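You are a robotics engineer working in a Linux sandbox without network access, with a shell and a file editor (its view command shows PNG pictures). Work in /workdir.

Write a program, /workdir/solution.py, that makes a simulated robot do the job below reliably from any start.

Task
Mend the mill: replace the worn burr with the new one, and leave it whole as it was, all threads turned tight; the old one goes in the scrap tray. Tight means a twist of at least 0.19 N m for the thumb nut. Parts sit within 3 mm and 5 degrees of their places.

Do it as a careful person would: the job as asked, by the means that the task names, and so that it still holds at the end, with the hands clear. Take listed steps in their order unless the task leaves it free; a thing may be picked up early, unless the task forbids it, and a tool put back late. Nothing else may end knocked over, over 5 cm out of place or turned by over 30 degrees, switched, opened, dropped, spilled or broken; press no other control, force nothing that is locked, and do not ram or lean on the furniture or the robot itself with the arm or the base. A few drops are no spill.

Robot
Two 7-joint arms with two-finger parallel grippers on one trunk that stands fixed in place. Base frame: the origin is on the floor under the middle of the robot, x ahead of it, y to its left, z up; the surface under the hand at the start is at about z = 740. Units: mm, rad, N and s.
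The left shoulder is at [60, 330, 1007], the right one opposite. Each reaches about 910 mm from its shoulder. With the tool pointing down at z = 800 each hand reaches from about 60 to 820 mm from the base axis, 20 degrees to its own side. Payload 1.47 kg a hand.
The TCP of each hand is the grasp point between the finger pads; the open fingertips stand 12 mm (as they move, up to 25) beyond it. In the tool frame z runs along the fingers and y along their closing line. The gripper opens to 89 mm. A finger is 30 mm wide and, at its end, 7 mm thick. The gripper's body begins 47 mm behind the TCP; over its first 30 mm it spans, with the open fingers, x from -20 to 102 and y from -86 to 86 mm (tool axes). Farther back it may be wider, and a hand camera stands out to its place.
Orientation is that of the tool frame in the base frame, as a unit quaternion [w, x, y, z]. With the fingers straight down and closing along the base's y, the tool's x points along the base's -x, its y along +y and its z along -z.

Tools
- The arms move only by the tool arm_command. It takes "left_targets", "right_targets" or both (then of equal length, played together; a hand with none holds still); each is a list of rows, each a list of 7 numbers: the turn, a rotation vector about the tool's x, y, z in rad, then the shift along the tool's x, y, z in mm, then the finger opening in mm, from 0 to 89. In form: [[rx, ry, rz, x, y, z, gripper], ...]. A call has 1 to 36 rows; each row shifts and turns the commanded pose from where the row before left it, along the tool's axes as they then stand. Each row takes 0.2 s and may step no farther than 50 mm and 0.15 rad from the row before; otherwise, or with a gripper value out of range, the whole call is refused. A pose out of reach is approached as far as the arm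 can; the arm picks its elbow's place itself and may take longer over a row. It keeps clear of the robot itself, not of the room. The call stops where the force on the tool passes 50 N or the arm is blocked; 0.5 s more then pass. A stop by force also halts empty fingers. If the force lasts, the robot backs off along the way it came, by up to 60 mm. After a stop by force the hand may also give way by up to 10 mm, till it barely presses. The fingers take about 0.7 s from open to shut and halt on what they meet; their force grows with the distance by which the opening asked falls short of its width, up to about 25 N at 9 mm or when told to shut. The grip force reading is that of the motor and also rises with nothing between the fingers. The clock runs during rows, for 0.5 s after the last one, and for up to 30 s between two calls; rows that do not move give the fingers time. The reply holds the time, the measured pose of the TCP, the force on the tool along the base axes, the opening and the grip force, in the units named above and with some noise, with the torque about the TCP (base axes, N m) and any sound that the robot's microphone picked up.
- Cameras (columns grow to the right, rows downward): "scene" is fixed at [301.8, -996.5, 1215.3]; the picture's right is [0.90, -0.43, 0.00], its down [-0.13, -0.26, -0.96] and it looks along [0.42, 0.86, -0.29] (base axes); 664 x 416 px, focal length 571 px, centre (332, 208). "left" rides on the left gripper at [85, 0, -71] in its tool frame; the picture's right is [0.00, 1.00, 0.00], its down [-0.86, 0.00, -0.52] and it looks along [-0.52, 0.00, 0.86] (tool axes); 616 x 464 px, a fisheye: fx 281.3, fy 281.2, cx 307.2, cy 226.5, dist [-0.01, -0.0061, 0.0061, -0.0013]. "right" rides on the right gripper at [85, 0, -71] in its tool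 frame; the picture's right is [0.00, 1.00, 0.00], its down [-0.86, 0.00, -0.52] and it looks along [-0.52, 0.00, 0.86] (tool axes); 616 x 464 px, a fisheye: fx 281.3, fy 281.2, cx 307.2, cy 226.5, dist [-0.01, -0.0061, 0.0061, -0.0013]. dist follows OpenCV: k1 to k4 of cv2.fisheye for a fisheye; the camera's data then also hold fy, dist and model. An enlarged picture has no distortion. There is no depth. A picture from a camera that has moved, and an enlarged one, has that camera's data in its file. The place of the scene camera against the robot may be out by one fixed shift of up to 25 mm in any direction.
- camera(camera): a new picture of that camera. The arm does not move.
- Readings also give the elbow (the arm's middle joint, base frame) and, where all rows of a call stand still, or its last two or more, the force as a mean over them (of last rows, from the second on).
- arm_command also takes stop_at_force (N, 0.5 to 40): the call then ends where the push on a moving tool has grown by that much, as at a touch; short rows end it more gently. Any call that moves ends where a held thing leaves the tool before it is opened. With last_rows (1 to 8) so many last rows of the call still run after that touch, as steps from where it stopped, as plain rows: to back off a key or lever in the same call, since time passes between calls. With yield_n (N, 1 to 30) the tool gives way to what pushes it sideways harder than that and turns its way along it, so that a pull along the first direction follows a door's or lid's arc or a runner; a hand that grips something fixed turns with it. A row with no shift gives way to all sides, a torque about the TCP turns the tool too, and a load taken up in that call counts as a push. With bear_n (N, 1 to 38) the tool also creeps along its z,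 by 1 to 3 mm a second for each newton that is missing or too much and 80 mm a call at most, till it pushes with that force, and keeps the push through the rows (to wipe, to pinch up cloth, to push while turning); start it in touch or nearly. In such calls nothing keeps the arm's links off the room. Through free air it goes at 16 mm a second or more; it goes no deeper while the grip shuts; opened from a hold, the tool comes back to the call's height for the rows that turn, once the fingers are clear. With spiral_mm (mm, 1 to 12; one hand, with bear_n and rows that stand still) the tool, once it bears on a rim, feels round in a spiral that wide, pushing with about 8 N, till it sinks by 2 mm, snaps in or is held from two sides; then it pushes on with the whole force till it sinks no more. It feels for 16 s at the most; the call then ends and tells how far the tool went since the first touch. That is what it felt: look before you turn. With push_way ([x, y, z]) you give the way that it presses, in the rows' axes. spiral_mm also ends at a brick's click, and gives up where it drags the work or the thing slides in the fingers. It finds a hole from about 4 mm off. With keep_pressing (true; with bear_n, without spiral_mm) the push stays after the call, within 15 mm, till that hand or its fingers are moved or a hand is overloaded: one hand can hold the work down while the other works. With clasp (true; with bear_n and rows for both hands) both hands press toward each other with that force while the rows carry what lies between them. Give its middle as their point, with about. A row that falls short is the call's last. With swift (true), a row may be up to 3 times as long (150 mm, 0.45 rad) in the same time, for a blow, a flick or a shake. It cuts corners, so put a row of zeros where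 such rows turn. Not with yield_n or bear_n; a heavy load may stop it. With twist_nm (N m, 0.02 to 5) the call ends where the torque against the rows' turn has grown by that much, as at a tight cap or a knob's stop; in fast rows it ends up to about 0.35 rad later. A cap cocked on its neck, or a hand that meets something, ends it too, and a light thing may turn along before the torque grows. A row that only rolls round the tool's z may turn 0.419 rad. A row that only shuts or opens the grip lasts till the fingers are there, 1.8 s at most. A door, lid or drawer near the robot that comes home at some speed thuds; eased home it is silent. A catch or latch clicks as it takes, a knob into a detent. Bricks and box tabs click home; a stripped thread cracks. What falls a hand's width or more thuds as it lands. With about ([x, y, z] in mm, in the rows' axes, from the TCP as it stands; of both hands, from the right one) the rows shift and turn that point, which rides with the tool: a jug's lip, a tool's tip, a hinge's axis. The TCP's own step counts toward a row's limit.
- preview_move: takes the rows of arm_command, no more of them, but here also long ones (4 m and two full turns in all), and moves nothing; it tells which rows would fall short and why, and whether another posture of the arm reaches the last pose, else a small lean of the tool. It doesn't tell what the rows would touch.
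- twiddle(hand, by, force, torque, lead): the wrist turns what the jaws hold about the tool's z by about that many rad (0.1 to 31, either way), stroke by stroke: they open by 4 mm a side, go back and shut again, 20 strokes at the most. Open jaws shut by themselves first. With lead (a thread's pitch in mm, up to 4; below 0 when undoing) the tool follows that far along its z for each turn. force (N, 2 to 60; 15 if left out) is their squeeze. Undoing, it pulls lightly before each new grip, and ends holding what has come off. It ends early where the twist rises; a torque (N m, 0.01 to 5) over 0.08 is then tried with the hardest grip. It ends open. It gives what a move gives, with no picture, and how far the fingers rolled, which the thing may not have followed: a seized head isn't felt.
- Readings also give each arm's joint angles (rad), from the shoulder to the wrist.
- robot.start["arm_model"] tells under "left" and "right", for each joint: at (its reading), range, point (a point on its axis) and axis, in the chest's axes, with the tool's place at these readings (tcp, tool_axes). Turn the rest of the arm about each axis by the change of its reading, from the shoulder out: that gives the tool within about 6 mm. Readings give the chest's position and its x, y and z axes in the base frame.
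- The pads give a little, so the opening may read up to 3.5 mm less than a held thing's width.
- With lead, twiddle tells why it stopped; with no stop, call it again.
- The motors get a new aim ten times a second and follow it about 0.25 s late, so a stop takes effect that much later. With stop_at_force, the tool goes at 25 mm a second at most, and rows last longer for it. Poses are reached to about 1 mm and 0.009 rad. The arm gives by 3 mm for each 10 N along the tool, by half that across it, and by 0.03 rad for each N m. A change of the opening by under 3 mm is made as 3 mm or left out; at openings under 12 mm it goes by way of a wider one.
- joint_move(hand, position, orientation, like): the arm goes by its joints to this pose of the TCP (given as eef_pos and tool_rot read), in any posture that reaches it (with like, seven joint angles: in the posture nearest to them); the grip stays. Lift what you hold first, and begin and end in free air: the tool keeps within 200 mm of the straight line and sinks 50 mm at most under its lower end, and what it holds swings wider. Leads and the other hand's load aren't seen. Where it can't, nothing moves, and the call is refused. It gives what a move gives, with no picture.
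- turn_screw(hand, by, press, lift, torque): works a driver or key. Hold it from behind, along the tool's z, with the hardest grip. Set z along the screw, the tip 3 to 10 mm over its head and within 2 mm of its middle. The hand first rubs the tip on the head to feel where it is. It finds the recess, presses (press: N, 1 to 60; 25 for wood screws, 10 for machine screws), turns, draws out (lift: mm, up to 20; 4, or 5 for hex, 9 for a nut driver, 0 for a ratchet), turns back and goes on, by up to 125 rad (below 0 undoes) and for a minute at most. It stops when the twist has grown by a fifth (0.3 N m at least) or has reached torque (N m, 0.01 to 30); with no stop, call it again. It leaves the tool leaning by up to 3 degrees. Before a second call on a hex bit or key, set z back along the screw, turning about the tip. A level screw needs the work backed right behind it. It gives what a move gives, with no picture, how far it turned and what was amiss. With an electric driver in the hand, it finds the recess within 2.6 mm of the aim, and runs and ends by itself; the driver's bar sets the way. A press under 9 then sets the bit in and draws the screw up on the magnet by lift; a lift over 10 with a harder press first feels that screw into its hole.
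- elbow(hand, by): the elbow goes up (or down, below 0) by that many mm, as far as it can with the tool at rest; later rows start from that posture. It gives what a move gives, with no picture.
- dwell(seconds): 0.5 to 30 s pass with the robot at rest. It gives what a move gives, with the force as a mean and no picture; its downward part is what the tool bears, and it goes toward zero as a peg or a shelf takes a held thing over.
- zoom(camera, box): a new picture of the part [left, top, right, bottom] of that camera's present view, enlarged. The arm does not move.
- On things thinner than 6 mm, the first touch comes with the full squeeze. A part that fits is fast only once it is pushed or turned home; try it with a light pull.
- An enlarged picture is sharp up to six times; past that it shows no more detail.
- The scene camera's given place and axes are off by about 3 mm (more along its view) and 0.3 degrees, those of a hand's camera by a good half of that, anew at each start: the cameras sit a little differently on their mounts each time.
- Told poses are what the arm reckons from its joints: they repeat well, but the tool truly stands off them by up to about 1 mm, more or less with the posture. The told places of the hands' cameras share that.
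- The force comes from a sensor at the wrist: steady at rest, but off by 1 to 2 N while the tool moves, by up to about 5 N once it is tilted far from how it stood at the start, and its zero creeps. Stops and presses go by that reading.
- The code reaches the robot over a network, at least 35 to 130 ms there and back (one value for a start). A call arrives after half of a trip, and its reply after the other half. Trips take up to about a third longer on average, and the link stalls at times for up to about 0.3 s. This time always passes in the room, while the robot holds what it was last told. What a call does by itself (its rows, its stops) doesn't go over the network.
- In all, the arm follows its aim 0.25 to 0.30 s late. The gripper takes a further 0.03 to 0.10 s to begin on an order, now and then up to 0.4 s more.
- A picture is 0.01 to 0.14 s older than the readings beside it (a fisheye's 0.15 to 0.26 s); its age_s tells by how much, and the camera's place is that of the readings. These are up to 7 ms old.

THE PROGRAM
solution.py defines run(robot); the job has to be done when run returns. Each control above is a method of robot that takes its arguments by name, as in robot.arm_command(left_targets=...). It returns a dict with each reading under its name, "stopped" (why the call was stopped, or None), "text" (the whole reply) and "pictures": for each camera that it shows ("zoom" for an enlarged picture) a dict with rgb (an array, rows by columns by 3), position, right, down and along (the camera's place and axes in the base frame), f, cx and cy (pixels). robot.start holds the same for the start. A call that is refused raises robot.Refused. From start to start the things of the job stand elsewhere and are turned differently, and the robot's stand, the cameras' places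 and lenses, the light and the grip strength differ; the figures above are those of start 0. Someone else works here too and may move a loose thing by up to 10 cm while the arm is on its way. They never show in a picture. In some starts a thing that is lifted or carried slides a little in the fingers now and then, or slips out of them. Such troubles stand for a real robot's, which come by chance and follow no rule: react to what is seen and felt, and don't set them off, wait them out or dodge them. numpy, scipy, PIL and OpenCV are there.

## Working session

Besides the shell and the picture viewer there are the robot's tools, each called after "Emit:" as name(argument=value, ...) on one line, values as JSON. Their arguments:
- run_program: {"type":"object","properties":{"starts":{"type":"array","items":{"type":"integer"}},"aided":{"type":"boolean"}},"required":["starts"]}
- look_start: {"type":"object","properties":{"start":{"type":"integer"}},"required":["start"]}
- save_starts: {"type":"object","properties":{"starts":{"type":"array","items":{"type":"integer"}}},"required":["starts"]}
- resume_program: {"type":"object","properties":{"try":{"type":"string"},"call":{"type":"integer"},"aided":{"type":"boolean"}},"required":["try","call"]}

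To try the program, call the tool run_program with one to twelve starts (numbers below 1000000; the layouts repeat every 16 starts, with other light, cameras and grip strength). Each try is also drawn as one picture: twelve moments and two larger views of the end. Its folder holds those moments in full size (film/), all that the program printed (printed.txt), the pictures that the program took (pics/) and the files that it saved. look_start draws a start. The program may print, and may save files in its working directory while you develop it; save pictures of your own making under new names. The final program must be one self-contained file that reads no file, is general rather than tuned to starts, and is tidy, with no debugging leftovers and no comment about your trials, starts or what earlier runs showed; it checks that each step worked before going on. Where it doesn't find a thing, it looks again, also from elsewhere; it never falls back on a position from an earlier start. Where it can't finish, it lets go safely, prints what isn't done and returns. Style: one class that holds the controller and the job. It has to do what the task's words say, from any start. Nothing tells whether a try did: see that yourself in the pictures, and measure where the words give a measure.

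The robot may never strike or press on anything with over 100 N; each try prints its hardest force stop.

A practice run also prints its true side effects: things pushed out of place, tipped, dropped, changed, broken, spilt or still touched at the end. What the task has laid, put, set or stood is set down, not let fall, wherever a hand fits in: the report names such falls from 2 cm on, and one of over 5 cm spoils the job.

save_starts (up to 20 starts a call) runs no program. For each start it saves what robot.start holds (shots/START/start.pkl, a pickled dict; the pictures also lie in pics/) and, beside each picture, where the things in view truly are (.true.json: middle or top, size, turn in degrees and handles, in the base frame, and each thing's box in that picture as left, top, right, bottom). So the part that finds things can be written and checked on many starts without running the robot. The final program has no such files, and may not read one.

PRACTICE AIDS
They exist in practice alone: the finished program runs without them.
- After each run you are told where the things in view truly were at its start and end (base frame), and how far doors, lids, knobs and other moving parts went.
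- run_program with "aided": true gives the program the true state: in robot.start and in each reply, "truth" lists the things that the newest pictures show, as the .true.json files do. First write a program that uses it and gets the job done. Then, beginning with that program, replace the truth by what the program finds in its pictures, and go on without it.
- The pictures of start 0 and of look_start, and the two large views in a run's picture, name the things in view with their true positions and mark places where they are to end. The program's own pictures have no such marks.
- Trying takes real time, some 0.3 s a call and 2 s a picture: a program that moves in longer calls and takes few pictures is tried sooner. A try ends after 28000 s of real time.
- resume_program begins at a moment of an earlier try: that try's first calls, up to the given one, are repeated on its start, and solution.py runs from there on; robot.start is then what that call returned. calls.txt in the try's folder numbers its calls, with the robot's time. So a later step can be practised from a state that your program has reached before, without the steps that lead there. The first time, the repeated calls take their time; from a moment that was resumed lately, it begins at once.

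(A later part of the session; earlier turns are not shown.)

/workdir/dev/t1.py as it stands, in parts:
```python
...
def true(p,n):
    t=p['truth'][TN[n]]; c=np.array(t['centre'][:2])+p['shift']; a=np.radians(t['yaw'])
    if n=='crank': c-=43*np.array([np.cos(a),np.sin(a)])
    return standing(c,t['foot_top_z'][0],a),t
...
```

```bash
cd /workdir && cat dev/base.py && cat dev/a1.py
```

```text
import numpy as np, cv2, pickle
from scipy.spatial.transform import Rotation as Rot

def down(yaw=0.0, pitch=0.0, roll=0.0):
    R0=np.diag([-1.0,1.0,-1.0])
    return Rot.from_euler('z',yaw).as_matrix()@R0@Rot.from_euler('y',pitch).as_matrix()@Rot.from_euler('x',roll).as_matrix()

class B:
    def __init__(s,robot):
        s.r=robot; s.last=robot.start; s.n=0
        s.grip={h:(float(min(89,robot.start[h+'_opening'])) if robot.start[h+'_grasp_force']<5 else 0.0) for h in('left','right')}
        s.cmd={h:s.pose(h) for h in('left','right')}
    def pose(s,h):
        q=s.last[h+'_tool_rot']
        return np.array(s.last[h+'_eef_pos'],float),Rot.from_quat([q[1],q[2],q[3],q[0]]).as_matrix()
    def log(s,tag,h='right'):
        d=s.last; p,R=s.pose(h)
        yaw=np.degrees(np.arctan2(-R[1,0],-R[0,0]))
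        print(tag,'t',d['clock'],'p',p,'yaw %.1f'%yaw,'z',np.round(R[:,2],3),'F',d[h+'_force'],'T',d[h+'_wrist_torque'],'open',d[h+'_opening'],d[h+'_grasp_force'],'q',np.round(d[h+'_joint angles'],1).tolist(),'stop',d['stopped'] and d['stopped'][:90])
    def call(s,name,**k):
        s.last=getattr(s.r,name)(**k)
        if name in('twiddle','joint_move'): s.cmd[k['hand']]=s.pose(k['hand'])
        return s.last
    def rows(s,h,p1,R1=None,g=None,step=40,astep=0.14):
        p0,R0=s.cmd[h]
        if R1 is None: R1=R0
        if g is None: g=s.grip[h]
        s.grip[h]=g
        rv=Rot.from_matrix(R0.T@R1).as_rotvec()
        d=np.array(p1,float)-p0
        n=int(max(1,np.ceil(np.linalg.norm(d)/step),np.ceil(np.linalg.norm(rv)/astep)))
        out=[];R=R0
        for i in range(n):
            out.append([*map(float,rv/n),*map(float,R.T@d/n),float(g)])
            R=R@Rot.from_rotvec(rv/n).as_matrix()
        return out
    def move(s,h,p1,R1=None,g=None,step=40,astep=0.14,**k):
        rows=s.rows(h,p1,R1,g,step,astep)
        for i in range(0,len(rows),36):
            s.call('arm_command',**{h+'_targets':rows[i:i+36]},**k)
            if s.last['stopped']: break
        R1=s.cmd[h][1] if R1 is None else R1
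        p,R=s.pose(h)
        if s.last['stopped'] or 'bear_n' in k or 'yield_n' in k: s.cmd[h]=(p,R1 if np.linalg.norm(R-R1)<0.03 else R)
        elif np.linalg.norm(s.last[h+'_force'])<2.5:
            e=p-np.array(p1,float)
            if np.linalg.norm(e)>3: print('SHORT',e); extra(s); s.log('short',h); raise RuntimeError('short')
            else: s.cmd[h]=(np.array(p1,float)+0.3*e,R1@Rot.from_rotvec(0.2*Rot.from_matrix(R1.T@R).as_rotvec()).as_matrix())
        else: s.cmd[h]=(np.array(p1,float),R1)
        return s.last
    def hold(s,h,g,n=1,**k):
        s.grip[h]=g
        return s.call('arm_command',**{h+'_targets':[[0,0,0,0,0,0,float(g)]]*n},**k)
    def save(s,name,pic):
        cv2.imwrite(name+'.png',pic['rgb'][...,::-1]); pickle.dump(pic,open(name+'.pkl','wb'))
    def shot(s,cam,name):
        d=s.r.camera(camera=cam); s.save(name,d['pictures'][cam]); return d['pictures'][cam]
    def zoom(s,cam,box,name):
        d=s.r.zoom(camera=cam,box=[int(round(v)) for v in box]); s.save(name,d['pictures']['zoom']); return d['pictures']['zoom']
    def zoomat(s,cam,pic,P,half,name):
        u,v=project(pic,np.array(P,float)); H,W=pic['rgb'].shape[:2]
        return s.zoom(cam,[max(0,u-half),max(0,v-half*H/W),min(W,u+half),min(H,v+half*H/W)],name)

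def project(pic,P):
    d=np.asarray(P,float)-pic['position']
    x,y,z=d@pic['right'],d@pic['down'],d@pic['along']
    if pic.get('model')=='fisheye':
        r=np.hypot(x,y); t=np.arctan2(r,z); k=pic['dist']
        td=t*(1+k[0]*t**2+k[1]*t**4+k[2]*t**6+k[3]*t**8)/np.maximum(r,1e-9)
        return np.stack([pic['cx']+pic['f']*x*td,pic['cy']+pic['fy']*y*td],-1)
    return np.stack([pic['cx']+pic['f']*x/z,pic['cy']+pic.get('fy',pic['f'])*y/z],-1)
def truth(d,name):
    for t in d['truth']:
        if t['name']==name: return t
def tr(b,*names):
    for t in b.last.get('truth',[]):
        if any(n in t['name'] for n in names): print('    ',t['name'],t.get('centre'),t['yaw'],t.get('tilt'),t.get('foot_top_z'))
def extra(b):
    print('   TEXT:',[l for l in b.last['text'].split('\n') if not l.startswith(('left_','right_','chest','clock','right joints','left joints'))])
SH={'right':np.array([60,-330,1007.]),'left':np.array([60,330,1007.])}
class A(B):
    def __init__(s,robot):
        B.__init__(s,robot); s.T={}; s.held=None; s.k=0; s.note()
        st=robot.start; s.mount={}
        for h in SH:
            p,R=s.pose(h); c=st['pictures'][h]
            s.mount[h]=(dict((k,v) for k,v in c.items() if k!='rgb'),R.T@(c['position']-p),[R.T@c[k] for k in('right','down','along')])
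    def note(s):
        for t in s.last.get('truth',[]):
            o=s.T.get(t['name']); c=t.get('centre',t.get('top'))
            if o and (s.held is None or s.held[1]!=t['name']) and np.linalg.norm(np.array(c)-o.get('centre',o.get('top')))>8: print('MOVED',s.last['clock'],t['name'],o.get('centre',o.get('top')),'->',c,t['yaw'],t.get('tilt'),'seen',o['t'])
            s.T[t['name']]=dict(t,t=s.last['clock'])
        if 'heard' in s.last['text']: print('HEARD',s.last['clock'],[l for l in s.last['text'].split('\n') if 'heard' in l])
        if s.held:
            h,n,ref=s.held; t=s.T[n]; p,R=s.pose(h)
            rel=R.T@(np.array(t['centre'])-p)
            if ref is not None and (np.linalg.norm(rel-ref[0])>2.2 or abs(t['tilt']-ref[1])>2): print('SLID',s.last['clock'],n,np.round(ref[0],1),np.round(rel,1),'tilt',t['tilt'],'yaw',t['yaw'],t['centre'],'open',s.last[h+'_opening'],s.last[h+'_grasp_force'],'tcp',p,s.last['stopped']); ref=None
            if ref is None: s.held=(h,n,(rel,t['tilt']))
    def call(s,name,**k):
        B.call(s,name,**k); s.note()
        if s.last['stopped'] and 'its limit' in s.last['stopped']: s.log('HARD'); raise Lost('hard')
        if s.last['stopped'] and 'left the tool' in s.last['stopped']: s.log('LEFT'); s.check(s.held[0],True)
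        return s.last
    def cam(s,h):
        p,R=s.pose(h); c,t,ax=s.mount[h]
        return dict(c,position=p+R@t,right=R@ax[0],down=R@ax[1],along=R@ax[2])
    def keep(s,h,tag,pic):
        s.k+=1
        pickle.dump(dict(pic,rgb=cv2.imencode('.jpg',pic['rgb'],[1,97])[1],tool=s.pose(h),opening=s.last[h+'_opening'],truth=dict(s.T),hand=h),open('%02d_%s.pkl'%(s.k,tag),'wb'))
    def look(s,h,tag,P=None,mm=None):
        s.hold(h,s.grip[h],1) if False else None
        s.call('dwell',seconds=0.5)
        if P is None: d=s.r.camera(camera=h); s.keep(h,tag,d['pictures'][h]); return
        c=s.cam(h); u,v=project(c,P); half=max(52,c['f']*mm/np.linalg.norm(P-c['position']))
        d=s.r.zoom(camera=h,box=[int(max(0,u-half)),int(max(0,v-half)),int(min(616,u+half)),int(min(464,v+half))]); s.keep(h,tag,d['pictures']['zoom'])
    def foot(s,n):
        t=s.T[n]; c=np.array(t['centre'],float); c[2]=t['foot_top_z'][0]
        if n=='mill crank': a=np.radians(t['yaw']); c[:2]-=43*np.array([np.cos(a),np.sin(a)])
        return c
    def yawto(s,h,yaw,p=None,g=None):
        p0,R0=s.cmd[h]; n=int(np.ceil(abs(yaw-s.yaw[h])/1.5)); y0=s.yaw[h]
        for i in range(n): s.move(h,p0 if p is None else p0+(p-p0)*(i+1)/n,down(y0+(yaw-y0)*(i+1)/n),g,astep=0.149)
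        if n==0: s.move(h,p0 if p is None else p,down(yaw),g)
        s.yaw[h]=yaw
    def roll(s,h,a,g,dz=0,**k):
        n=int(np.ceil(abs(a)/0.41)); rows=[[0,0,0,0,0,0,g]] if g!=s.grip[h] else []
        if dz: rows.append([0,0,0,0,0,dz,g])
        s.grip[h]=g
        s.call('arm_command',**{h+'_targets':rows+[[0,0,a/n,0,0,0,g]]*n},**k)
        p,R=s.cmd[h]
        if s.last['stopped']:
            Rm=s.pose(h)[1]; y=np.arctan2(-Rm[1,0],-Rm[0,0]); c=s.yaw[h]-a/2; s.yaw[h]=c+(y-c+np.pi)%(2*np.pi)-np.pi
            s.cmd[h]=(p+R[:,2]*dz,down(s.yaw[h]))
        else: s.cmd[h]=(p+R[:,2]*dz,R@Rot.from_rotvec([0,0,a]).as_matrix()); s.yaw[h]-=a
    def grab(s,h,n):
        s.hold(h,0,1); s.held=(h,n,None); s.note(); s.log('grab '+n,h)
    def check(s,h,sure=False):
        if sure or s.last[h+'_opening']<4:
            n=s.held[1]; s.held=None; s.call('dwell',seconds=2); print('LOST',n,s.T[n]); s.look(h,'lost'); raise Lost(n)
    def park(s,h,n,P,gh,g,z=740,off=np.zeros(3)):
        s.move(h,[P[0],P[1],s.cmd[h][0][2]]+off); s.check(h)
        s.move(h,[P[0],P[1],z+gh+12]+off); s.check(h)
        s.move(h,[P[0],P[1],z+gh-5]+off,step=3,stop_at_force=3); s.check(h); s.held=None
        s.hold(h,g,1); s.log('parked '+n,h); tr(s,n)
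class Lost(Exception): pass
GH={'thumb nut':27,'mill crank':26.5,'worn burr':60,'new burr':60}
def run(robot):
    s=A(robot); s.yaw={'left':0,'right':0}; h='right'
    try: job(s)
    except Lost as e: print('END lost',e)
def job(s):
    h='right'; M=s.foot('thumb nut')*[1,1,0]; up=lambda z:np.array([0,0,z],float)
    def jm(h,p,yaw):
        q=Rot.from_matrix(down(yaw)).as_quat(); d=np.array(p)-SH[h]; az=np.arctan2(d[1],d[0]); sd=1 if h=='left' else -1
        s.call('joint_move',hand=h,position=list(map(float,p)),orientation=[q[3],q[0],q[1],q[2]],like=[float(-sd*az),0.3,0,1.5,0,1.2,float(sd*(yaw-az)-np.pi)]); s.yaw[h]=yaw; s.log('jm',h)
    LH=[540,430,1040]; RH=[540,-400,1020]
    jm('left',LH,np.pi/2); s.look('left','overL')
    jm(h,[600,M[1]+60,1080],-np.pi/2); s.look(h,'over')
    s.move(h,M+up(1030)); s.look(h,'cal',M+up(860),95)
    s.move(h,M+up(950)); s.roll(h,-0.6,89.); s.look(h,'cal',M+up(885),62)
    for y in (1,2): s.roll(h,1.8,89.); s.look(h,'cal',M+up(885),62)
    s.move(h,M+up(1030)); s.look(h,'cal',M+up(860),95)
    j=s.last['right_joint angles'][6]; s.roll(h,2.0-j,40.)
    s.move(h,M+up(924),down(s.yaw[h])); s.log('nut')
    for i in range(14):
        s.roll(h,-4.0,0.,dz=-0.45)
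        if i>=9:
            p=s.cmd[h][0]; s.move(h,p+up(8),step=1.2,stop_at_force=9); s.log('pull'); tr(s,'nut')
            if not s.last['stopped']: break
            s.move(h,p)
        s.roll(h,4.0,36.,dz=-0.2)
    s.held=(h,'thumb nut',None); s.note()
    s.move(h,M+up(945)); s.check(h)
    spots=[]
    def spot(r):
        obs=[(M,85)]+[(s.foot('new burr'),30),(np.array(s.T['scrap']['top']),90)]+spots
        G=np.array([[x,y,0] for x in range(400,620,10) for y in range(-450,120,10)],float)
        cl=np.min([np.linalg.norm((G-o)[:,:2],axis=1)-ro for o,ro in obs],0)-r
        P=G[np.argmin(np.linalg.norm(G-M,axis=1)+10*np.maximum(0,75-cl))]; spots.append((P,r)); return P
    s.yawto(h,-np.pi/2); s.look(h,'nut_in',s.pose(h)[0]-up(20),35)
    s.park(h,'thumb nut',spot(15),27,45)
    s.move(h,s.cmd[h][0]*[1,1,0]+up(955)); s.yawto(h,-np.pi/2,M+up(955)); s.look(h,'crank_on',M+up(890),70)
    s.move(h,M+up(909.5)); s.grab(h,'mill crank'); s.move(h,M+up(945),step=8); s.check(h)
    s.park(h,'mill crank',spot(55)+[0,43,0],26.5,45)
    s.move(h,s.cmd[h][0]*[1,1,0]+up(960))
    def pinch(F,yaw):
        H=down(yaw,0,np.radians(38))
        if H[1,2]<0: H=down(yaw,0,-np.radians(38))
        z=H[:,2]; u=z*[1,1,0]/np.linalg.norm(z[:2]); return F-u*44+up(58)-z*3,H
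    def take_hopper(F,tag):
        p,H=pinch(F,HY); z=H[:,2]
        s.yawto(h,HY,(p-z*55)*[1,1,0]+up(max(970,s.cmd[h][0][2])),26.)
        s.move(h,p-z*55,H); s.look(h,tag,F+up(45),75); s.log('hop pre')
        s.move(h,p,H,step=12); s.grab(h,'brass hopper'); return p-F
    HY=np.radians(-170)
    off=take_hopper(M+up(809),'hop_on')
    s.move(h,M+off+up(830),step=5); s.move(h,M+off+up(922),step=25); s.check(h); s.look(h,'hop_in',M+up(960),75)
    s.park(h,'brass hopper',spot(60),off[2],26,off=off*[1,1,0])
    s.move(h,s.cmd[h][0]-s.cmd[h][1][:,2]*55); s.move(h,s.cmd[h][0]*[1,1,0]+up(970),down(HY))
    s.yawto(h,-np.pi/2,M+up(960),45.); s.look(h,'worn_on',M+up(850),70)
    s.move(h,M+up(875)); s.move(h,M+up(865),step=3,stop_at_force=5); s.log('worn'); s.grab(h,'worn burr')
    s.move(h,M+up(980),step=15); s.check(h); s.look(h,'worn_in',s.pose(h)[0]-up(35),45)
    W=np.array([470,min(M[1]+170,150),0.]); G=[W+[dx,dy,0] for dx in(-40,0,40,80) for dy in(-40,0,40)]
    W=max(G,key=lambda g:min(np.linalg.norm((g-o)[:2])-r for o,r in spots+[(M,85),(np.array(s.T['scrap']['top']),90)])-5*max(0,np.linalg.norm((g-SH[h])[:2])-670))
    s.park(h,'worn burr',W,60,50)
    s.move(h,W+up(980)); s.move(h,RH)
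    def pick(h,n,yaw=-np.pi/2):
        for t in range(3):
            F=s.foot(n); s.yawto(h,yaw,F*[1,1,0]+up(980),55.); s.look(h,n.split()[0]+'_high',F+up(15),110)
            F=s.foot(n); s.move(h,F+up(GH[n]+50)); s.look(h,n.split()[0]+'_low',F+up(GH[n]-35),70 if 'crank' in n else 40)
            if np.linalg.norm(F-s.foot(n))>3: continue
            s.move(h,F+up(GH[n]),step=25)
            if np.linalg.norm(F-s.foot(n))>3: s.move(h,F+up(GH[n]+50)); continue
            s.grab(h,n); return
    pick('left','worn burr',np.pi/2); s.move('left',s.cmd['left'][0]+up(70)); s.check('left')
    T=np.array(s.T['scrap']['top']); s.move('left',T*[1,1,0]+up(870)); s.look('left','tray'); s.check('left')
    s.park('left','worn burr',np.array(s.T['scrap']['top']),60,50,z=744); s.move('left',s.cmd['left'][0]+up(120)); s.look('left','tray_done'); s.move('left',LH)
    def fit(n,seat,gh,off=np.zeros(3),g=45):
        s.move(h,s.cmd[h][0]*[1,1,0]+up(920+gh)); s.check(h)
        s.move(h,M+off+up(920+gh)); s.check(h)
        s.look(h,n.split()[0]+'_fit',M+up(925),75 if 'hopper' in n else 55)
        s.move(h,M+off+up(seat+gh-4)+(M-s.foot(n))*[1,1,0]*(np.linalg.norm((M-s.foot(n))[:2])>1.9),step=5,stop_at_force=6); s.log('fit '+n); tr(s,n); s.check(h)
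        if s.foot(n)[2]>seat+2:
            s.call('arm_command',right_targets=[[0,0,0,0,0,0,0]]*3,bear_n=8,spiral_mm=3); extra(s); s.cmd[h]=s.pose(h); s.log('spiral'); tr(s,n)
            s.move(h,s.cmd[h][0]*[1,1,0]+up(seat+gh-4),step=5,stop_at_force=6); s.log('fit '+n); tr(s,n)
        s.held=None
        if g: s.hold(h,g,1)
    if np.linalg.norm((s.foot('new burr')-SH[h])[:2])>700: print('far burr'); return
    pick(h,'new burr'); fit('new burr',805,60); s.move(h,M+up(970)); s.look(h,'new_on',M+up(850),70)
    off=take_hopper(s.foot('brass hopper'),'hop_low'); fit('brass hopper',809,off[2],off*[1,1,0],26)
    s.move(h,s.cmd[h][0]-s.cmd[h][1][:,2]*55); s.move(h,s.cmd[h][0]*[1,1,0]+up(970),down(HY))
    pick(h,'mill crank',np.radians(s.T['mill crank']['yaw'])); s.move(h,s.cmd[h][0]*[1,1,0]+up(946)); s.yawto(h,-np.pi/2); fit('mill crank',883,26.5); s.move(h,M+up(970)); s.look(h,'crank_done',M+up(890),70)
    pick(h,'thumb nut'); fit('thumb nut',903,27,g=0)
    for i in range(14):
        j=s.last['right_joint angles'][6]; s.roll(h,2.0-j,0.,dz=0.45,twist_nm=0.15); s.log('on'); tr(s,'nut')
        if s.last['stopped']: break
        s.roll(h,-4.0,36.,dz=0.2)
    s.hold(h,36,1); j=s.last['right_joint angles'][6]; s.roll(h,0.01-j,36.); s.hold(h,0,1)
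    L=[]
    for i in range(14):
        s.call('arm_command',right_targets=[[0,0,0.04,0,0,0,0]]*2+[[0]*7]*2); L.append((s.last['right_wrist_torque'][2],s.last['right_opening'],int(s.T['thumb nut']['yaw']),int(s.T['mill crank']['yaw'])))
    print('TIGHT',s.last['right_grasp_force'],L)
    s.hold(h,45,1); s.cmd[h]=s.pose(h); s.move(h,M+up(970)); s.look(h,'done',M+up(890),70); print('END done')
```

```bash
cd /workdir && cat dev/m3.py && cat dev/t1.py && cat dev/t2.py && cat dev/t4.py && cat dev/ds.py
```

```text
from v0 import *
CAL={}
SP=[(46,869,180),(44.5,869,180),(44.5,866,-70),(3.35,914,180),(12.3,914,-100)]
for r in RUNS:
    ps=[L(f) for f in sorted(glob.glob(f'runs/{r}/*_cal.pkl'))]
    M=np.array(ps[0]['truth']['thumb nut']['centre'])*[1,1,0]
    obs=[];mods=[]
    for p in ps:
        v=View(p); P,T=rings(SP,np.arctan2(*(v['position']-M)[1::-1])); mods.append((P,T)); g=np.zeros(3)
        for sig,span,st in((3,6,.75),(1.3,1.5,.2)):
            a=np.arange(-span,span+.01,st); G=g+np.stack(np.meshgrid(a,a,a),-1).reshape(-1,3)
            g=G[score(v,field(v,sig),P+M+G[:,None],T).mean(1).argmax()]
        obs.append(find(v,field(v,1.),P+M+g,T,2.5))
    x=np.zeros(8)
    for it in range(3):
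        def res(x):
            out=[x[:3]/2,x[3:6]/.003]
            for p,(P,T),(q,n,w) in zip(ps,mods,obs): out.append(((project(View(p,x[:6]),P+M+[*x[6:8],0])-q)*n).sum(1)*w)
            return np.concatenate(out)
        s=least_squares(res,x,loss='cauchy',f_scale=.7,x_scale=[1]*3+[.003]*3+[1]*2); x=s.x
        obs=[find(View(p,x[:6]),field(p,1.),P+M+[*x[6:8],0],T,2.5) for p,(P,T) in zip(ps,mods)]
    v=View(ps[0]); Rt=ps[0]['tool'][1]
    print(r,'dt tool',Rt.T@v['axes']@x[:3],'dr mrad',x[3:6]*1000,'mill',x[6:8],'med res',np.median(abs(s.fun[s.fun!=0])).round(2),[round(float(np.mean(o[2])),2) for o in obs])
    for p,(P,T),(q,n,w) in zip(ps,mods,obs):
        f=lambda d:((project(View(p,x[:6]),P+M+[*x[6:8],0]+d)-q)*n).sum(1)*w
        print('   ',least_squares(f,np.zeros(3),loss='cauchy',f_scale=.7).x,end='')
    print()
    CAL[r]=x
pickle.dump(CAL,open('dev/cal.pkl','wb'))
import sys,time; sys.path[:0]=['/workdir/dev','/workdir/src']
from ds import *
from head import *
np.set_printoptions(precision=2,suppress=True,linewidth=190)
RUNS=['011_start0','011_start3','012_start1','012_start3','012_start5','012_start6','012_start7']
CAL=pickle.load(open('/workdir/dev/cal.pkl','rb')); CAL['012_start5']=np.array([0,0,0,0,0,0,.25,2.4])
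TN={'thumb nut':'thumb nut','crank':'mill crank','hopper':'brass hopper','worn burr':'worn burr','new burr':'new burr'}
def table(r,h):
    p=L(glob.glob(f'/workdir/runs/{r}/*_{"over" if h=="right" else "overL"}.pkl')[0]); p['pose']=camera_frame(p)
    G=np.array([[[x,y,740] for x in range(350,750,10)] for y in range(-400,450,10)],float); uv=project(p,G); ok=(uv>0).all(-1)&(uv<[615,300]).all(-1)
    return np.median(sample(tints(p['rgb']),uv)[ok],0)
def V(r,tag,k=0):
    f=sorted(glob.glob(f'/workdir/runs/{r}/*_{tag}.pkl'))
    if not f: return None
    p=L(f[k]); c=CAL[r] if p['hand']=='right' else np.zeros(8)
    p['pose']=camera_frame(p)@frame(c[:3],c[3:6]); p['table']=table(r,p['hand']); p['shift']=c[6:8]
    T=np.eye(4); T[:3,3],T[:3,:3]=p['tool']; p['T']=p['tool']=T; return p
def true(p,n):
    t=p['truth'][TN[n]]; c=np.array(t['centre'][:2])+p['shift']; a=np.radians(t['yaw'])
    if n=='crank': c-=43*np.array([np.cos(a),np.sin(a)])
    return standing(c,t['foot_top_z'][0],a),t
def draw(v,part,pose):
    im=v['rgb'].copy()
    for q in project(v,carried(pose,outline(part,pose,v)[0])): cv2.circle(im,tuple(int(round(x*8)) for x in q),10,(0,255,0),-1,16,3)
    return im
if __name__=='__main__':
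  ims=[]
  for tag,n in [('nut_in','thumb nut'),('thumb_fit','thumb nut'),('worn_in','worn burr'),('new_fit','new burr'),('mill_fit','crank'),('hop_in','hopper'),('brass_fit','hopper')]:
    for r in RUNS:
        v=V(r,tag)
        if v is None: continue
        part=PARTS[n]; p0=v['T']@inverse(grip_on(part)); t0=time.time()
        span=[8,8,8,.2,.2,0] if n=='hopper' else [9,1.5,9,0,.35,.2*(n in('crank','thumb nut'))]
        pose,e=fit_part(v,part,p0,span); c=0; d=inverse(p0)@pose; T,t=true(v,n)
        print(tag,r,'rel',d[:3,3],np.degrees(turn_of(d)),'vs truth',(pose-T)[:3,3],'tilt',t['tilt'],'e %.2f c %.2f  %.1fs'%(e,c,time.time()-t0))
        if r in('011_start0','012_start1','012_start7'): ims.append(draw(v,part,pose))
  sheet(ims,'/workdir/pics/s1.png',5,380)
from t1 import *
for tag,n in [('thumb_low','thumb nut'),('new_low','new burr'),('worn_low','worn burr'),('mill_low','crank'),('hop_low','hopper'),('hop_on','hopper')]:
    for r in RUNS:
        v=V(r,tag)
        if v is None or r=='012_start5': continue
        T,t=true(v,n); T=standing(T[:2,3],T[2,3],yaw_of(v['T']@DOWN)); y=.2*(n in('crank','thumb nut'))
        p2,e2=fit_part(v,PARTS[n],T,[5,5,0,0,0,y]); p5,e5=fit_part(v,PARTS[n],p2,[5,5,5,.1,.1,y]); d=inverse(p2)@p5
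        print(tag,r,'2dof',(inverse(T)@p2)[:3,3],'%.1f'%np.degrees(yaw_of(p2)),'%.2f'%e2,' 5dof',d[:3,3],np.degrees(turn_of(d)),'%.2f'%e5)
from t1 import *
rng=np.random.default_rng(1)
for tag,n0 in [('thumb_high','thumb nut'),('new_high','new burr'),('worn_high','worn burr'),('mill_high','crank'),('hop_low','hopper'),('over','new burr'),('tray_done','worn burr')]:
    for r in RUNS:
        v=V(r,tag)
        if v is None: continue
        T,t=true(v,n0); out=''
        for n in PARTS:
            P=standing(T[:2,3]+rng.uniform(-80,80,2),T[2,3],yaw_of(T)+rng.uniform(-1,1)); t0=time.time()
            p,e=fit_part(v,PARTS[n],P,[130,130,0,0,0,3.15 if n=='crank' else .3*(n=='thumb nut')])
            d=min((norm((p-true(v,m)[0])[:2,3]),m) for m in PARTS)
            out+=' | %s%s %.2f'%('*' if n==n0 else '',n[:5],e)+(' @%s %.1f'%(d[1][:5],d[0]) if d[0]<25 else '')
        print(tag,r,out,'%.1fs'%(time.time()-t0))
import sys,glob,pickle,cv2,numpy as np
def L(f):
    p=pickle.load(open(f,'rb'))
    if p['rgb'].ndim<3: p['rgb']=cv2.imdecode(p['rgb'],1)
    return p
def sheet(ims,out,cols=4,w=400,labels=None):
    T=[]
    for i,im in enumerate(ims):
        h=int(im.shape[0]*w/im.shape[1]); t=np.zeros((w,w,3),np.uint8); r=cv2.resize(im,(w,h),interpolation=cv2.INTER_AREA)[:w]; t[:r.shape[0]]=r
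        if labels: cv2.putText(t,labels[i],(3,14),0,0.45,(255,255,0),1)
        T.append(t)
    while len(T)%cols: T.append(np.zeros((w,w,3),np.uint8))
    cv2.imwrite(out,np.vstack([np.hstack(T[i:i+cols]) for i in range(0,len(T),cols)])[...,::-1])
if __name__=='__main__':
    fs=sys.argv[4:]
    sheet([L(f)['rgb'] for f in fs],sys.argv[1],int(sys.argv[2]),int(sys.argv[3]),[f.split('/')[-2][4:]+' '+f.split('/')[-1][:-4] for f in fs])
```

```bash
cd /workdir && ls runs | tail -20 && ls runs/012_start1 | head -50 && cat runs/012_start1/printed.txt | cut -c1-260 | head -90; cat dev/sum.sh; cat dev/mont.py
```

```text
002_start0
003_start0
004_start0
005_start0
006_start0
007_start0
008_start0
009_start0
010_start0
011_start0
011_start3
012_start1
012_start3
012_start4
012_start5
012_start6
012_start7
01_overL.pkl
02_over.pkl
03_cal.pkl
04_cal.pkl
05_cal.pkl
06_cal.pkl
07_cal.pkl
08_nut_in.pkl
09_crank_on.pkl
10_hop_on.pkl
11_hop_in.pkl
12_worn_on.pkl
13_worn_in.pkl
14_worn_high.pkl
15_worn_low.pkl
16_tray.pkl
17_tray_done.pkl
18_new_high.pkl
19_new_low.pkl
20_new_fit.pkl
21_new_on.pkl
22_hop_low.pkl
23_brass_fit.pkl
24_mill_high.pkl
25_mill_low.pkl
26_mill_fit.pkl
27_crank_done.pkl
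28_thumb_high.pkl
29_thumb_low.pkl
30_thumb_fit.pkl
31_done.pkl
calls.txt
film
film.png
pics
printed.txt
solution.py
jm t 2.8 p [ 540.2  429.2 1039.9] yaw 90.0 z [ 0.004  0.001 -1.   ] F [0.0, -0.1, 0.2] T [0.02, 0.0, 0.01] open 88.8 0.1 q [-0.1, 0.0, -0.1, 1.8, 0.0, 1.3, -1.8] stop None
jm t 6.3 p [ 600.4  -50.6 1079.3] yaw -90.2 z [ 0.  0. -1.] F [-0.1, -0.5, 0.3] T [0.06, -0.03, 0.01] open 88.8 0.1 q [0.5, 0.5, 0.0, 1.0, -0.0, 1.6, -1.1] stop None
nut t 25.2 p [ 629.2 -110.7  924. ] yaw 79.4 z [ 0.003 -0.    -1.   ] F [-0.1, -0.5, 0.0] T [0.07, -0.03, 0.01] open 40.3 0.1 q [0.8, 0.6, -0.5, 1.5, 0.3, 1.2, 2.0] stop None
MOVED 90.2 thumb nut [630.0, -110.0, 912.0] -> [630.0, -109.0, 920.0] 17.0 0 seen 88.2
pull t 90.2 p [ 630.3 -110.2  938.7] yaw -51.4 z [ 0.001 -0.003 -1.   ] F [0.3, -0.1, -0.4] T [0.01, 0.03, 0.01] open 24.0 25.1 q [0.3, 0.5, 0.1, 1.4, -0.1, 1.2, -1.8] stop None
     thumb nut [630.0, -109.0, 920.0] 17.0 0 [911.0, 928.0]
parked thumb nut t 100.3 p [ 479.6 -200.   767.6] yaw -89.7 z [ 0.  0. -1.] F [0.0, -0.6, 0.1] T [0.09, -0.01, 0.01] open 45.1 0.0 q [0.3, 0.3, 0.0, 2.4, -0.0, 0.5, -1.3] stop None
     thumb nut [480.0, -199.0, 748.0] -22.0 0 [740.0, 757.0]
grab mill crank t 107.2 p [ 630.1 -109.8  909.5] yaw -90.3 z [ 0.  0. -1.] F [0.4, -0.3, 0.4] T [0.05, 0.05, 0.01] open 24.0 24.7 q [0.3, 0.5, 0.1, 1.5, -0.0, 1.1, -1.2] stop None
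SLID 114.3 mill crank [-44.2   0.2  10.5] [-43.1   0.    7. ] tilt 0 yaw -90.0 [431.0, -30.0, 759.0] open 24.0 24.2 tcp [431.1  13.1 766. ] stopped in row 6 (right hand): the force on the tool changed by as much as was asked; the commanded pose now lies on the
parked mill crank t 115.4 p [431.1  13.1 765.9] yaw -90.2 z [ 0.  0. -1.] F [0.2, -0.3, 0.3] T [0.05, 0.02, 0.01] open 45.1 0.1 q [0.6, 0.4, 0.2, 2.1, -0.1, 0.6, -0.7] stop None
     mill crank [431.0, -30.0, 759.0] -90.0 0 [740.0, 778.0]
hop pre t 122.6 p [ 643.8 -188.   912.8] yaw -170.1 z [-0.106  0.604 -0.79 ] F [-0.2, -0.3, 0.5] T [0.0, -0.05, 0.0] open 26.4 0.1 q [-0.0, 0.6, 0.1, 1.5, 0.6, 1.2, -0.4] stop None
grab brass hopper t 125.7 p [ 637.5 -154.2  869.4] yaw -169.9 z [-0.105  0.606 -0.789] F [-0.4, 0.0, 0.8] T [0.11, -0.05, 0.1] open 7.2 24.3 q [-0.0, 0.6, 0.1, 1.6, 0.7, 1.1, -0.4] stop None
parked brass hopper t 136.7 p [ 548.7 -384.8  801.1] yaw -170.0 z [-0.108  0.609 -0.786] F [0.0, -0.5, 0.5] T [0.04, -0.04, 0.01] open 25.9 0.0 q [-0.3, 0.6, -0.1, 1.8, 0.6, 1.2, -0.9] stop None
     brass hopper [541.0, -341.0, 770.0] -90.0 0 [740.0, 800.0]
worn t 146.2 p [ 630.  -109.5  864.5] yaw -89.8 z [-0.003 -0.    -1.   ] F [-0.1, -0.6, 0.4] T [0.08, -0.03, 0.01] open 44.8 0.0 q [0.2, 0.6, 0.2, 1.5, -0.1, 1.0, -1.1] stop None
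grab worn burr t 147.2 p [ 630.  -109.5  864.6] yaw -89.8 z [-0.003 -0.    -1.   ] F [-0.4, -0.6, 0.5] T [0.09, -0.05, 0.01] open 20.8 24.6 q [0.2, 0.6, 0.2, 1.5, -0.1, 1.0, -1.1] stop None
parked worn burr t 157.3 p [550.4  59.9 800.4] yaw -89.8 z [-0.003 -0.    -1.   ] F [0.0, -0.6, 0.0] T [0.08, -0.01, 0.02] open 49.6 0.0 q [0.5, 0.7, 0.2, 1.5, -0.2, 0.9, -0.8] stop None
     worn burr [550.0, 60.0, 763.0] -90.0 0 [740.0, 786.0]
grab worn burr t 172.8 p [549.6  59.9 799.5] yaw 90.0 z [ 0.001  0.001 -1.   ] F [0.3, -0.2, 0.4] T [0.03, 0.01, 0.01] open 20.8 24.7 q [0.3, 0.5, 0.2, 1.9, -0.1, 0.8, -1.0] stop None
parked worn burr t 181.8 p [536.6 254.4 803.6] yaw 90.0 z [ 0.001  0.001 -1.   ] F [-0.1, -0.4, 0.4] T [0.06, -0.03, 0.01] open 49.6 0.0 q [0.1, 0.3, 0.1, 2.2, -0.1, 0.7, -1.4] stop None
     worn burr [537.0, 254.0, 767.0] -90.0 0 [744.0, 790.0]
grab new burr t 196.1 p [ 709.  -311.3  800.3] yaw -89.9 z [-0.001  0.001 -1.   ] F [0.0, 0.0, 0.0] T [-0.03, -0.03, 0.02] open 20.8 24.9 q [-0.0, 0.8, 0.0, 1.4, -0.0, 1.0, -1.5] stop None
fit new burr t 206.7 p [ 630.3 -110.2  865.2] yaw -89.9 z [-0.003 -0.    -1.   ] F [-0.1, -0.4, -1.9] T [0.04, -0.02, 0.02] open 20.8 24.7 q [0.3, 0.6, 0.1, 1.5, -0.1, 1.0, -1.2] stop stopped in row 24 (right hand): the force on the tool changed by as much as 
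     new burr [630.0, -110.0, 828.0] 55.0 0 [805.0, 851.0]
hop pre t 216.9 p [ 555.6 -419.2  843.7] yaw -170.1 z [-0.104  0.606 -0.789] F [-0.1, -0.1, 0.4] T [0.0, -0.03, 0.01] open 25.6 0.1 q [-0.3, 0.5, -0.2, 1.7, 0.6, 1.4, -0.9] stop None
grab brass hopper t 220.0 p [ 549.2 -385.3  800.6] yaw -170.1 z [-0.103  0.611 -0.785] F [0.0, 1.0, 2.1] T [0.17, -0.16, 0.04] open 7.2 24.8 q [-0.2, 0.6, -0.1, 1.8, 0.7, 1.2, -0.9] stop None
fit brass hopper t 231.3 p [ 637.7 -155.7  869.6] yaw -170.0 z [-0.102  0.61  -0.786] F [-0.2, 0.1, -1.8] T [-0.01, -0.12, -0.02] open 7.2 24.2 q [0.1, 0.6, 0.0, 1.6, 0.7, 1.1, -0.5] stop stopped in row 23 (right hand): the force on the tool changed by as much
     brass hopper [630.0, -112.0, 839.0] -90.0 0 [809.0, 869.0]
grab mill crank t 244.3 p [430.5  13.3 766.6] yaw -90.2 z [ 0.001 -0.004 -1.   ] F [-0.2, -0.6, 0.4] T [0.09, -0.02, 0.01] open 24.0 24.7 q [0.6, 0.4, 0.1, 2.1, -0.1, 0.6, -0.8] stop None
fit mill crank t 253.6 p [ 630.3 -109.5  909.2] yaw -89.8 z [-0.003  0.003 -1.   ] F [-0.5, -0.3, 0.4] T [0.08, -0.02, 0.0] open 24.0 25.4 q [0.3, 0.5, 0.0, 1.5, -0.0, 1.1, -1.2] stop stopped in row 9 (right hand): the force on the tool changed by as much as w
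     mill crank [631.0, -153.0, 902.0] -89.0 1 [882.0, 921.0]
grab thumb nut t 265.1 p [ 480.3 -199.8  767. ] yaw -89.8 z [-0.003  0.003 -1.   ] F [0.2, -0.5, 0.2] T [0.07, 0.01, 0.0] open 24.0 24.3 q [0.3, 0.3, 0.0, 2.4, -0.0, 0.5, -1.3] stop None
fit thumb nut t 273.0 p [ 629.9 -111.1  929.8] yaw -89.8 z [-0.003  0.003 -1.   ] F [0.0, -0.5, 0.7] T [0.05, -0.02, 0.01] open 24.0 25.1 q [0.3, 0.5, 0.1, 1.5, -0.0, 1.2, -1.2] stop stopped in row 5 (right hand): the force on the tool changed by as much as wa
     thumb nut [630.0, -110.0, 911.0] -22.0 0 [903.0, 920.0]
on t 276.2 p [ 629.8 -110.6  929.4] yaw 88.2 z [ 0.004  0.001 -1.   ] F [2.1, -1.2, 2.0] T [0.07, 0.02, 0.0] open 24.0 24.9 q [0.7, 0.5, -0.4, 1.5, 0.2, 1.2, 1.8] stop None
     thumb nut [630.0, -110.0, 911.0] 156.0 0 [902.0, 919.0]
on t 282.7 p [ 629.9 -111.   928.4] yaw 91.0 z [-0.001 -0.001 -1.   ] F [-0.9, -3.6, 1.9] T [0.03, 0.01, 0.03] open 24.0 24.6 q [0.7, 0.5, -0.4, 1.5, 0.2, 1.2, 1.8] stop None
     thumb nut [630.0, -110.0, 910.0] -68.0 0 [902.0, 919.0]
on t 289.9 p [ 630.  -110.7  927.5] yaw 91.5 z [ 0.    -0.003 -1.   ] F [-0.1, -3.1, 0.4] T [0.0, 0.05, 0.04] open 24.0 24.9 q [0.6, 0.5, -0.4, 1.5, 0.2, 1.2, 1.8] stop None
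     thumb nut [630.0, -110.0, 910.0] 69.0 0 [901.0, 918.0]
on t 296.8 p [ 630.  -111.2  926.7] yaw 91.1 z [ 0.    -0.003 -1.   ] F [0.0, -3.5, 0.6] T [0.06, -0.05, 0.02] open 24.0 24.7 q [0.7, 0.5, -0.4, 1.5, 0.2, 1.2, 1.8] stop None
     thumb nut [630.0, -110.0, 909.0] -157.0 0 [901.0, 918.0]
on t 303.4 p [ 630.  -111.2  925.7] yaw 91.6 z [ 0.    -0.003 -1.   ] F [0.4, -2.9, 0.6] T [0.02, -0.05, 0.03] open 24.0 25.4 q [0.6, 0.5, -0.3, 1.5, 0.2, 1.2, 1.8] stop None
     thumb nut [630.0, -110.0, 908.0] -21.0 0 [900.0, 917.0]
on t 309.9 p [ 630.1 -110.9  924.8] yaw 91.6 z [-0.001 -0.004 -1.   ] F [-0.6, -3.4, 0.6] T [0.04, -0.01, 0.03] open 24.0 25.0 q [0.6, 0.5, -0.4, 1.5, 0.2, 1.2, 1.8] stop None
     thumb nut [630.0, -110.0, 908.0] 114.0 0 [899.0, 916.0]
on t 316.6 p [ 630.1 -111.4  924.5] yaw 91.1 z [ 0.001 -0.004 -1.   ] F [0.4, -2.9, 1.7] T [0.07, -0.09, 0.04] open 24.0 25.0 q [0.6, 0.5, -0.4, 1.5, 0.2, 1.2, 1.8] stop None
     thumb nut [630.0, -110.0, 907.0] -112.0 0 [899.0, 916.0]
on t 323.1 p [ 630.1 -111.5  923.9] yaw 91.6 z [ 0.    -0.003 -1.   ] F [0.2, -2.8, 1.1] T [0.08, -0.06, 0.01] open 24.0 24.9 q [0.6, 0.5, -0.4, 1.5, 0.2, 1.2, 1.8] stop None
     thumb nut [630.0, -110.0, 907.0] 24.0 0 [898.0, 915.0]
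on t 330.2 p [ 630.  -111.2  922.6] yaw 91.6 z [ 0.    -0.003 -1.   ] F [0.3, -3.5, 0.4] T [0.08, -0.06, 0.03] open 24.0 25.0 q [0.7, 0.5, -0.4, 1.5, 0.2, 1.2, 1.8] stop None
     thumb nut [630.0, -110.0, 906.0] 159.0 0 [897.0, 914.0]
on t 336.8 p [ 630.2 -111.   922.2] yaw 140.1 z [ 0. -0. -1.] F [-1.4, -0.4, 0.9] T [-0.07, 0.05, -0.24] open 24.0 25.0 q [0.5, 0.5, -0.2, 1.5, 0.1, 1.2, 1.0] stop stopped in row 11 (right hand): the torque grew by the amount asked; the commanded pose is
     thumb nut [630.0, -110.0, 905.0] -17.0 0 [897.0, 914.0]
TIGHT 25.1 [(0.01, 24.8, -17, -90), (0.04, 24.0, -17, -90), (0.17, 24.0, -19, -91), (0.28, 24.0, -23, -91), (0.35, 24.3, -26, -91), (0.26, 24.8, -27, -91), (0.27, 25.3, -27, -91), (0.16, 25.6, -28, -91), (0.18, 25.6, -28, -91), (0.12, 25.9, -28, -91), (0.12, 2
END done
#!/bin/bash
# summary of runs with prefix $1, pattern $2
for d in /workdir/runs/$1_*; do echo "== $(basename $d)"; grep -E "${2:-SLID|MOVED|LOST|HEARD|END|SHORT|HARD|LEFT|spiral|far burr|Error}" $d/printed.txt | sed 's/ z \[[^]]*\]//; s/stopped in row/STOP/; s/hand): the force on the tool changed.*//' | cut -c1-${3:-230}; done
import sys
from PIL import Image
out=sys.argv[1]; cols=int(sys.argv[2]); ims=[Image.open(f).convert('RGB') for f in sys.argv[3:]]
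w=max(i.size[0] for i in ims); h=max(i.size[1] for i in ims)
M=Image.new('RGB',(w*cols,h*((len(ims)+cols-1)//cols)))
for i,im in enumerate(ims): M.paste(im,((i%cols)*w,(i//cols)*h))
M.save(out)
```

```bash
cd /workdir && python - <<'E'
import json,glob
for s in range(16):
    out={}
    for f in glob.glob(f'shots/{s}/pics/*.true.json'):
        d=json.load(open(f))
        d=d if isinstance(d,list) else d.get('things',d)
        for t in d: out[t['name']]=t
    print(s,{k:(v.get('centre',v.get('top')),v['yaw']) for k,v in out.items() if k in('new burr','thumb nut','scrap','leaflet')})
print(json.dumps(list(out.values()))[:3000])
E
```

```text
0 {'new burr': ([655.0, -271.0, 763.0], -21.0), 'thumb nut': ([680.0, -110.0, 905.0], -90.0), 'scrap': ([583.0, 268.0, 744.0], -121.0)}
1 {'new burr': ([709.0, -311.0, 763.0], 55.0), 'thumb nut': ([630.0, -110.0, 905.0], -90.0), 'scrap': ([536.0, 254.0, 744.0], -85.0)}
2 {'new burr': ([736.0, -70.0, 763.0], -176.0), 'thumb nut': ([630.0, -10.0, 905.0], -90.0), 'scrap': ([476.0, 398.0, 744.0], -76.0)}
3 {'new burr': ([534.0, -170.0, 763.0], 54.0), 'thumb nut': ([630.0, -60.0, 905.0], -90.0), 'scrap': ([622.0, 381.0, 744.0], -87.0)}
4 {'new burr': ([667.0, -224.0, 763.0], 15.0), 'thumb nut': ([630.0, -10.0, 905.0], -90.0), 'scrap': ([562.0, 375.0, 744.0], -68.0)}
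5 {'new burr': ([749.0, -268.0, 763.0], 0.0), 'thumb nut': ([630.0, -60.0, 905.0], -90.0), 'scrap': ([596.0, 277.0, 744.0], -113.0)}
6 {'new burr': ([443.0, -148.0, 763.0], -129.0), 'thumb nut': ([630.0, -60.0, 905.0], -90.0), 'scrap': ([628.0, 373.0, 744.0], -125.0)}
7 {'new burr': ([607.0, -302.0, 763.0], -10.0), 'thumb nut': ([630.0, -110.0, 905.0], -90.0), 'scrap': ([619.0, 211.0, 744.0], -101.0)}
8 {'new burr': ([591.0, -83.0, 763.0], 66.0), 'thumb nut': ([630.0, 40.0, 905.0], -90.0), 'scrap': ([431.0, 402.0, 744.0], -85.0)}
9 {'new burr': ([821.0, -169.0, 763.0], -142.0), 'thumb nut': ([680.0, -160.0, 905.0], -90.0), 'scrap': ([522.0, 212.0, 744.0], -84.0)}
10 {'new burr': ([582.0, -264.0, 763.0], -148.0), 'thumb nut': ([630.0, -10.0, 905.0], -90.0), 'scrap': ([573.0, 317.0, 744.0], -138.0)}
11 {'new burr': ([630.0, -239.0, 763.0], -140.0), 'thumb nut': ([680.0, -110.0, 905.0], -90.0), 'scrap': ([603.0, 367.0, 744.0], -120.0)}
12 {'new burr': ([662.0, -217.0, 763.0], 18.0), 'thumb nut': ([630.0, -110.0, 905.0], -90.0), 'scrap': ([413.0, 194.0, 744.0], -128.0)}
13 {'new burr': ([627.0, -311.0, 763.0], 70.0), 'thumb nut': ([680.0, -110.0, 905.0], -90.0), 'scrap': ([696.0, 260.0, 744.0], -138.0)}
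14 {'new burr': ([641.0, -121.0, 763.0], 180.0), 'thumb nut': ([630.0, 40.0, 905.0], -90.0), 'scrap': ([485.0, 496.0, 744.0], -73.0)}
15 {'new burr': ([615.0, -215.0, 763.0], -98.0), 'thumb nut': ([630.0, -10.0, 905.0], -90.0), 'scrap': ([441.0, 332.0, 744.0], -76.0)}
[{"name": "new burr", "centre": [615.0, -215.0, 763.0], "size": [48.0, 46.0, 46.0], "yaw": -98.0, "tilt": 0, "foot_top_z": [740.0, 786.0], "box": [134, 236, 154, 258]}, {"name": "brass hopper", "centre": [630.0, -10.0, 839.0], "size": [92.0, 92.0, 60.0], "yaw": -90.0, "tilt": 0, "foot_top_z": [809.0, 869.0], "box": [194, 257, 231, 306]}, {"name": "mill crank", "centre": [630.0, -53.0, 902.0], "size": [110.0, 24.0, 38.0], "yaw": -90.0, "tilt": 0, "foot_top_z": [883.0, 921.0], "box": [153, 285, 211, 312]}, {"name": "thumb nut", "centre": [630.0, -10.0, 905.0], "size": [26.0, 26.0, 17.0], "yaw": -90.0, "tilt": 0, "foot_top_z": [897.0, 914.0]}, {"name": "worn burr", "centre": [630.0, -10.0, 828.0], "size": [48.0, 46.0, 46.0], "yaw": -90.0, "tilt": 0, "foot_top_z": [805.0, 851.0], "box": [203, 272, 219, 286]}, {"name": "scrap", "top": [441.0, 332.0, 744.0], "size": [124.0, 104.0], "yaw": -76.0}]
```

View /workdir/start0/pics/000_scene.png

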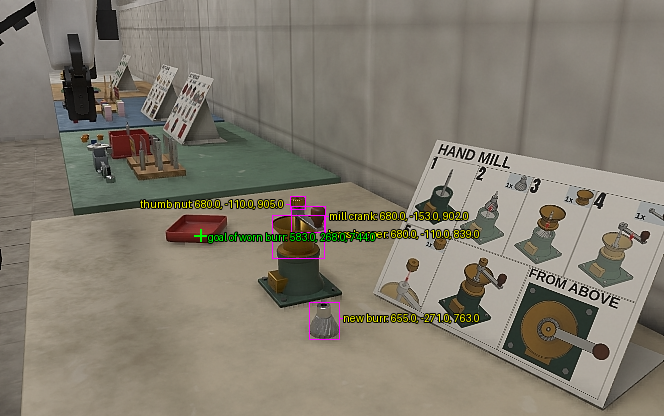

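```bash
cd /workdir && python dev/ds.py pics/s1.png 3 616 runs/012_start1/02_over.pkl runs/012_start5/02_over.pkl runs/012_start3/01_overL.pkl runs/012_start1/03_cal.pkl runs/012_start1/16_tray.pkl runs/012_start1/18_new_high.pkl && python dev/mont.py pics/s2.png 3 shots/{0,2,8,9,12,14}/pics/000_right.png; ls shots/0/pics
```

```text
000_left.json
000_left.png
000_left.true.json
000_right.json
000_right.png
000_right.true.json
000_scene.json
000_scene.png
000_scene.true.json
```

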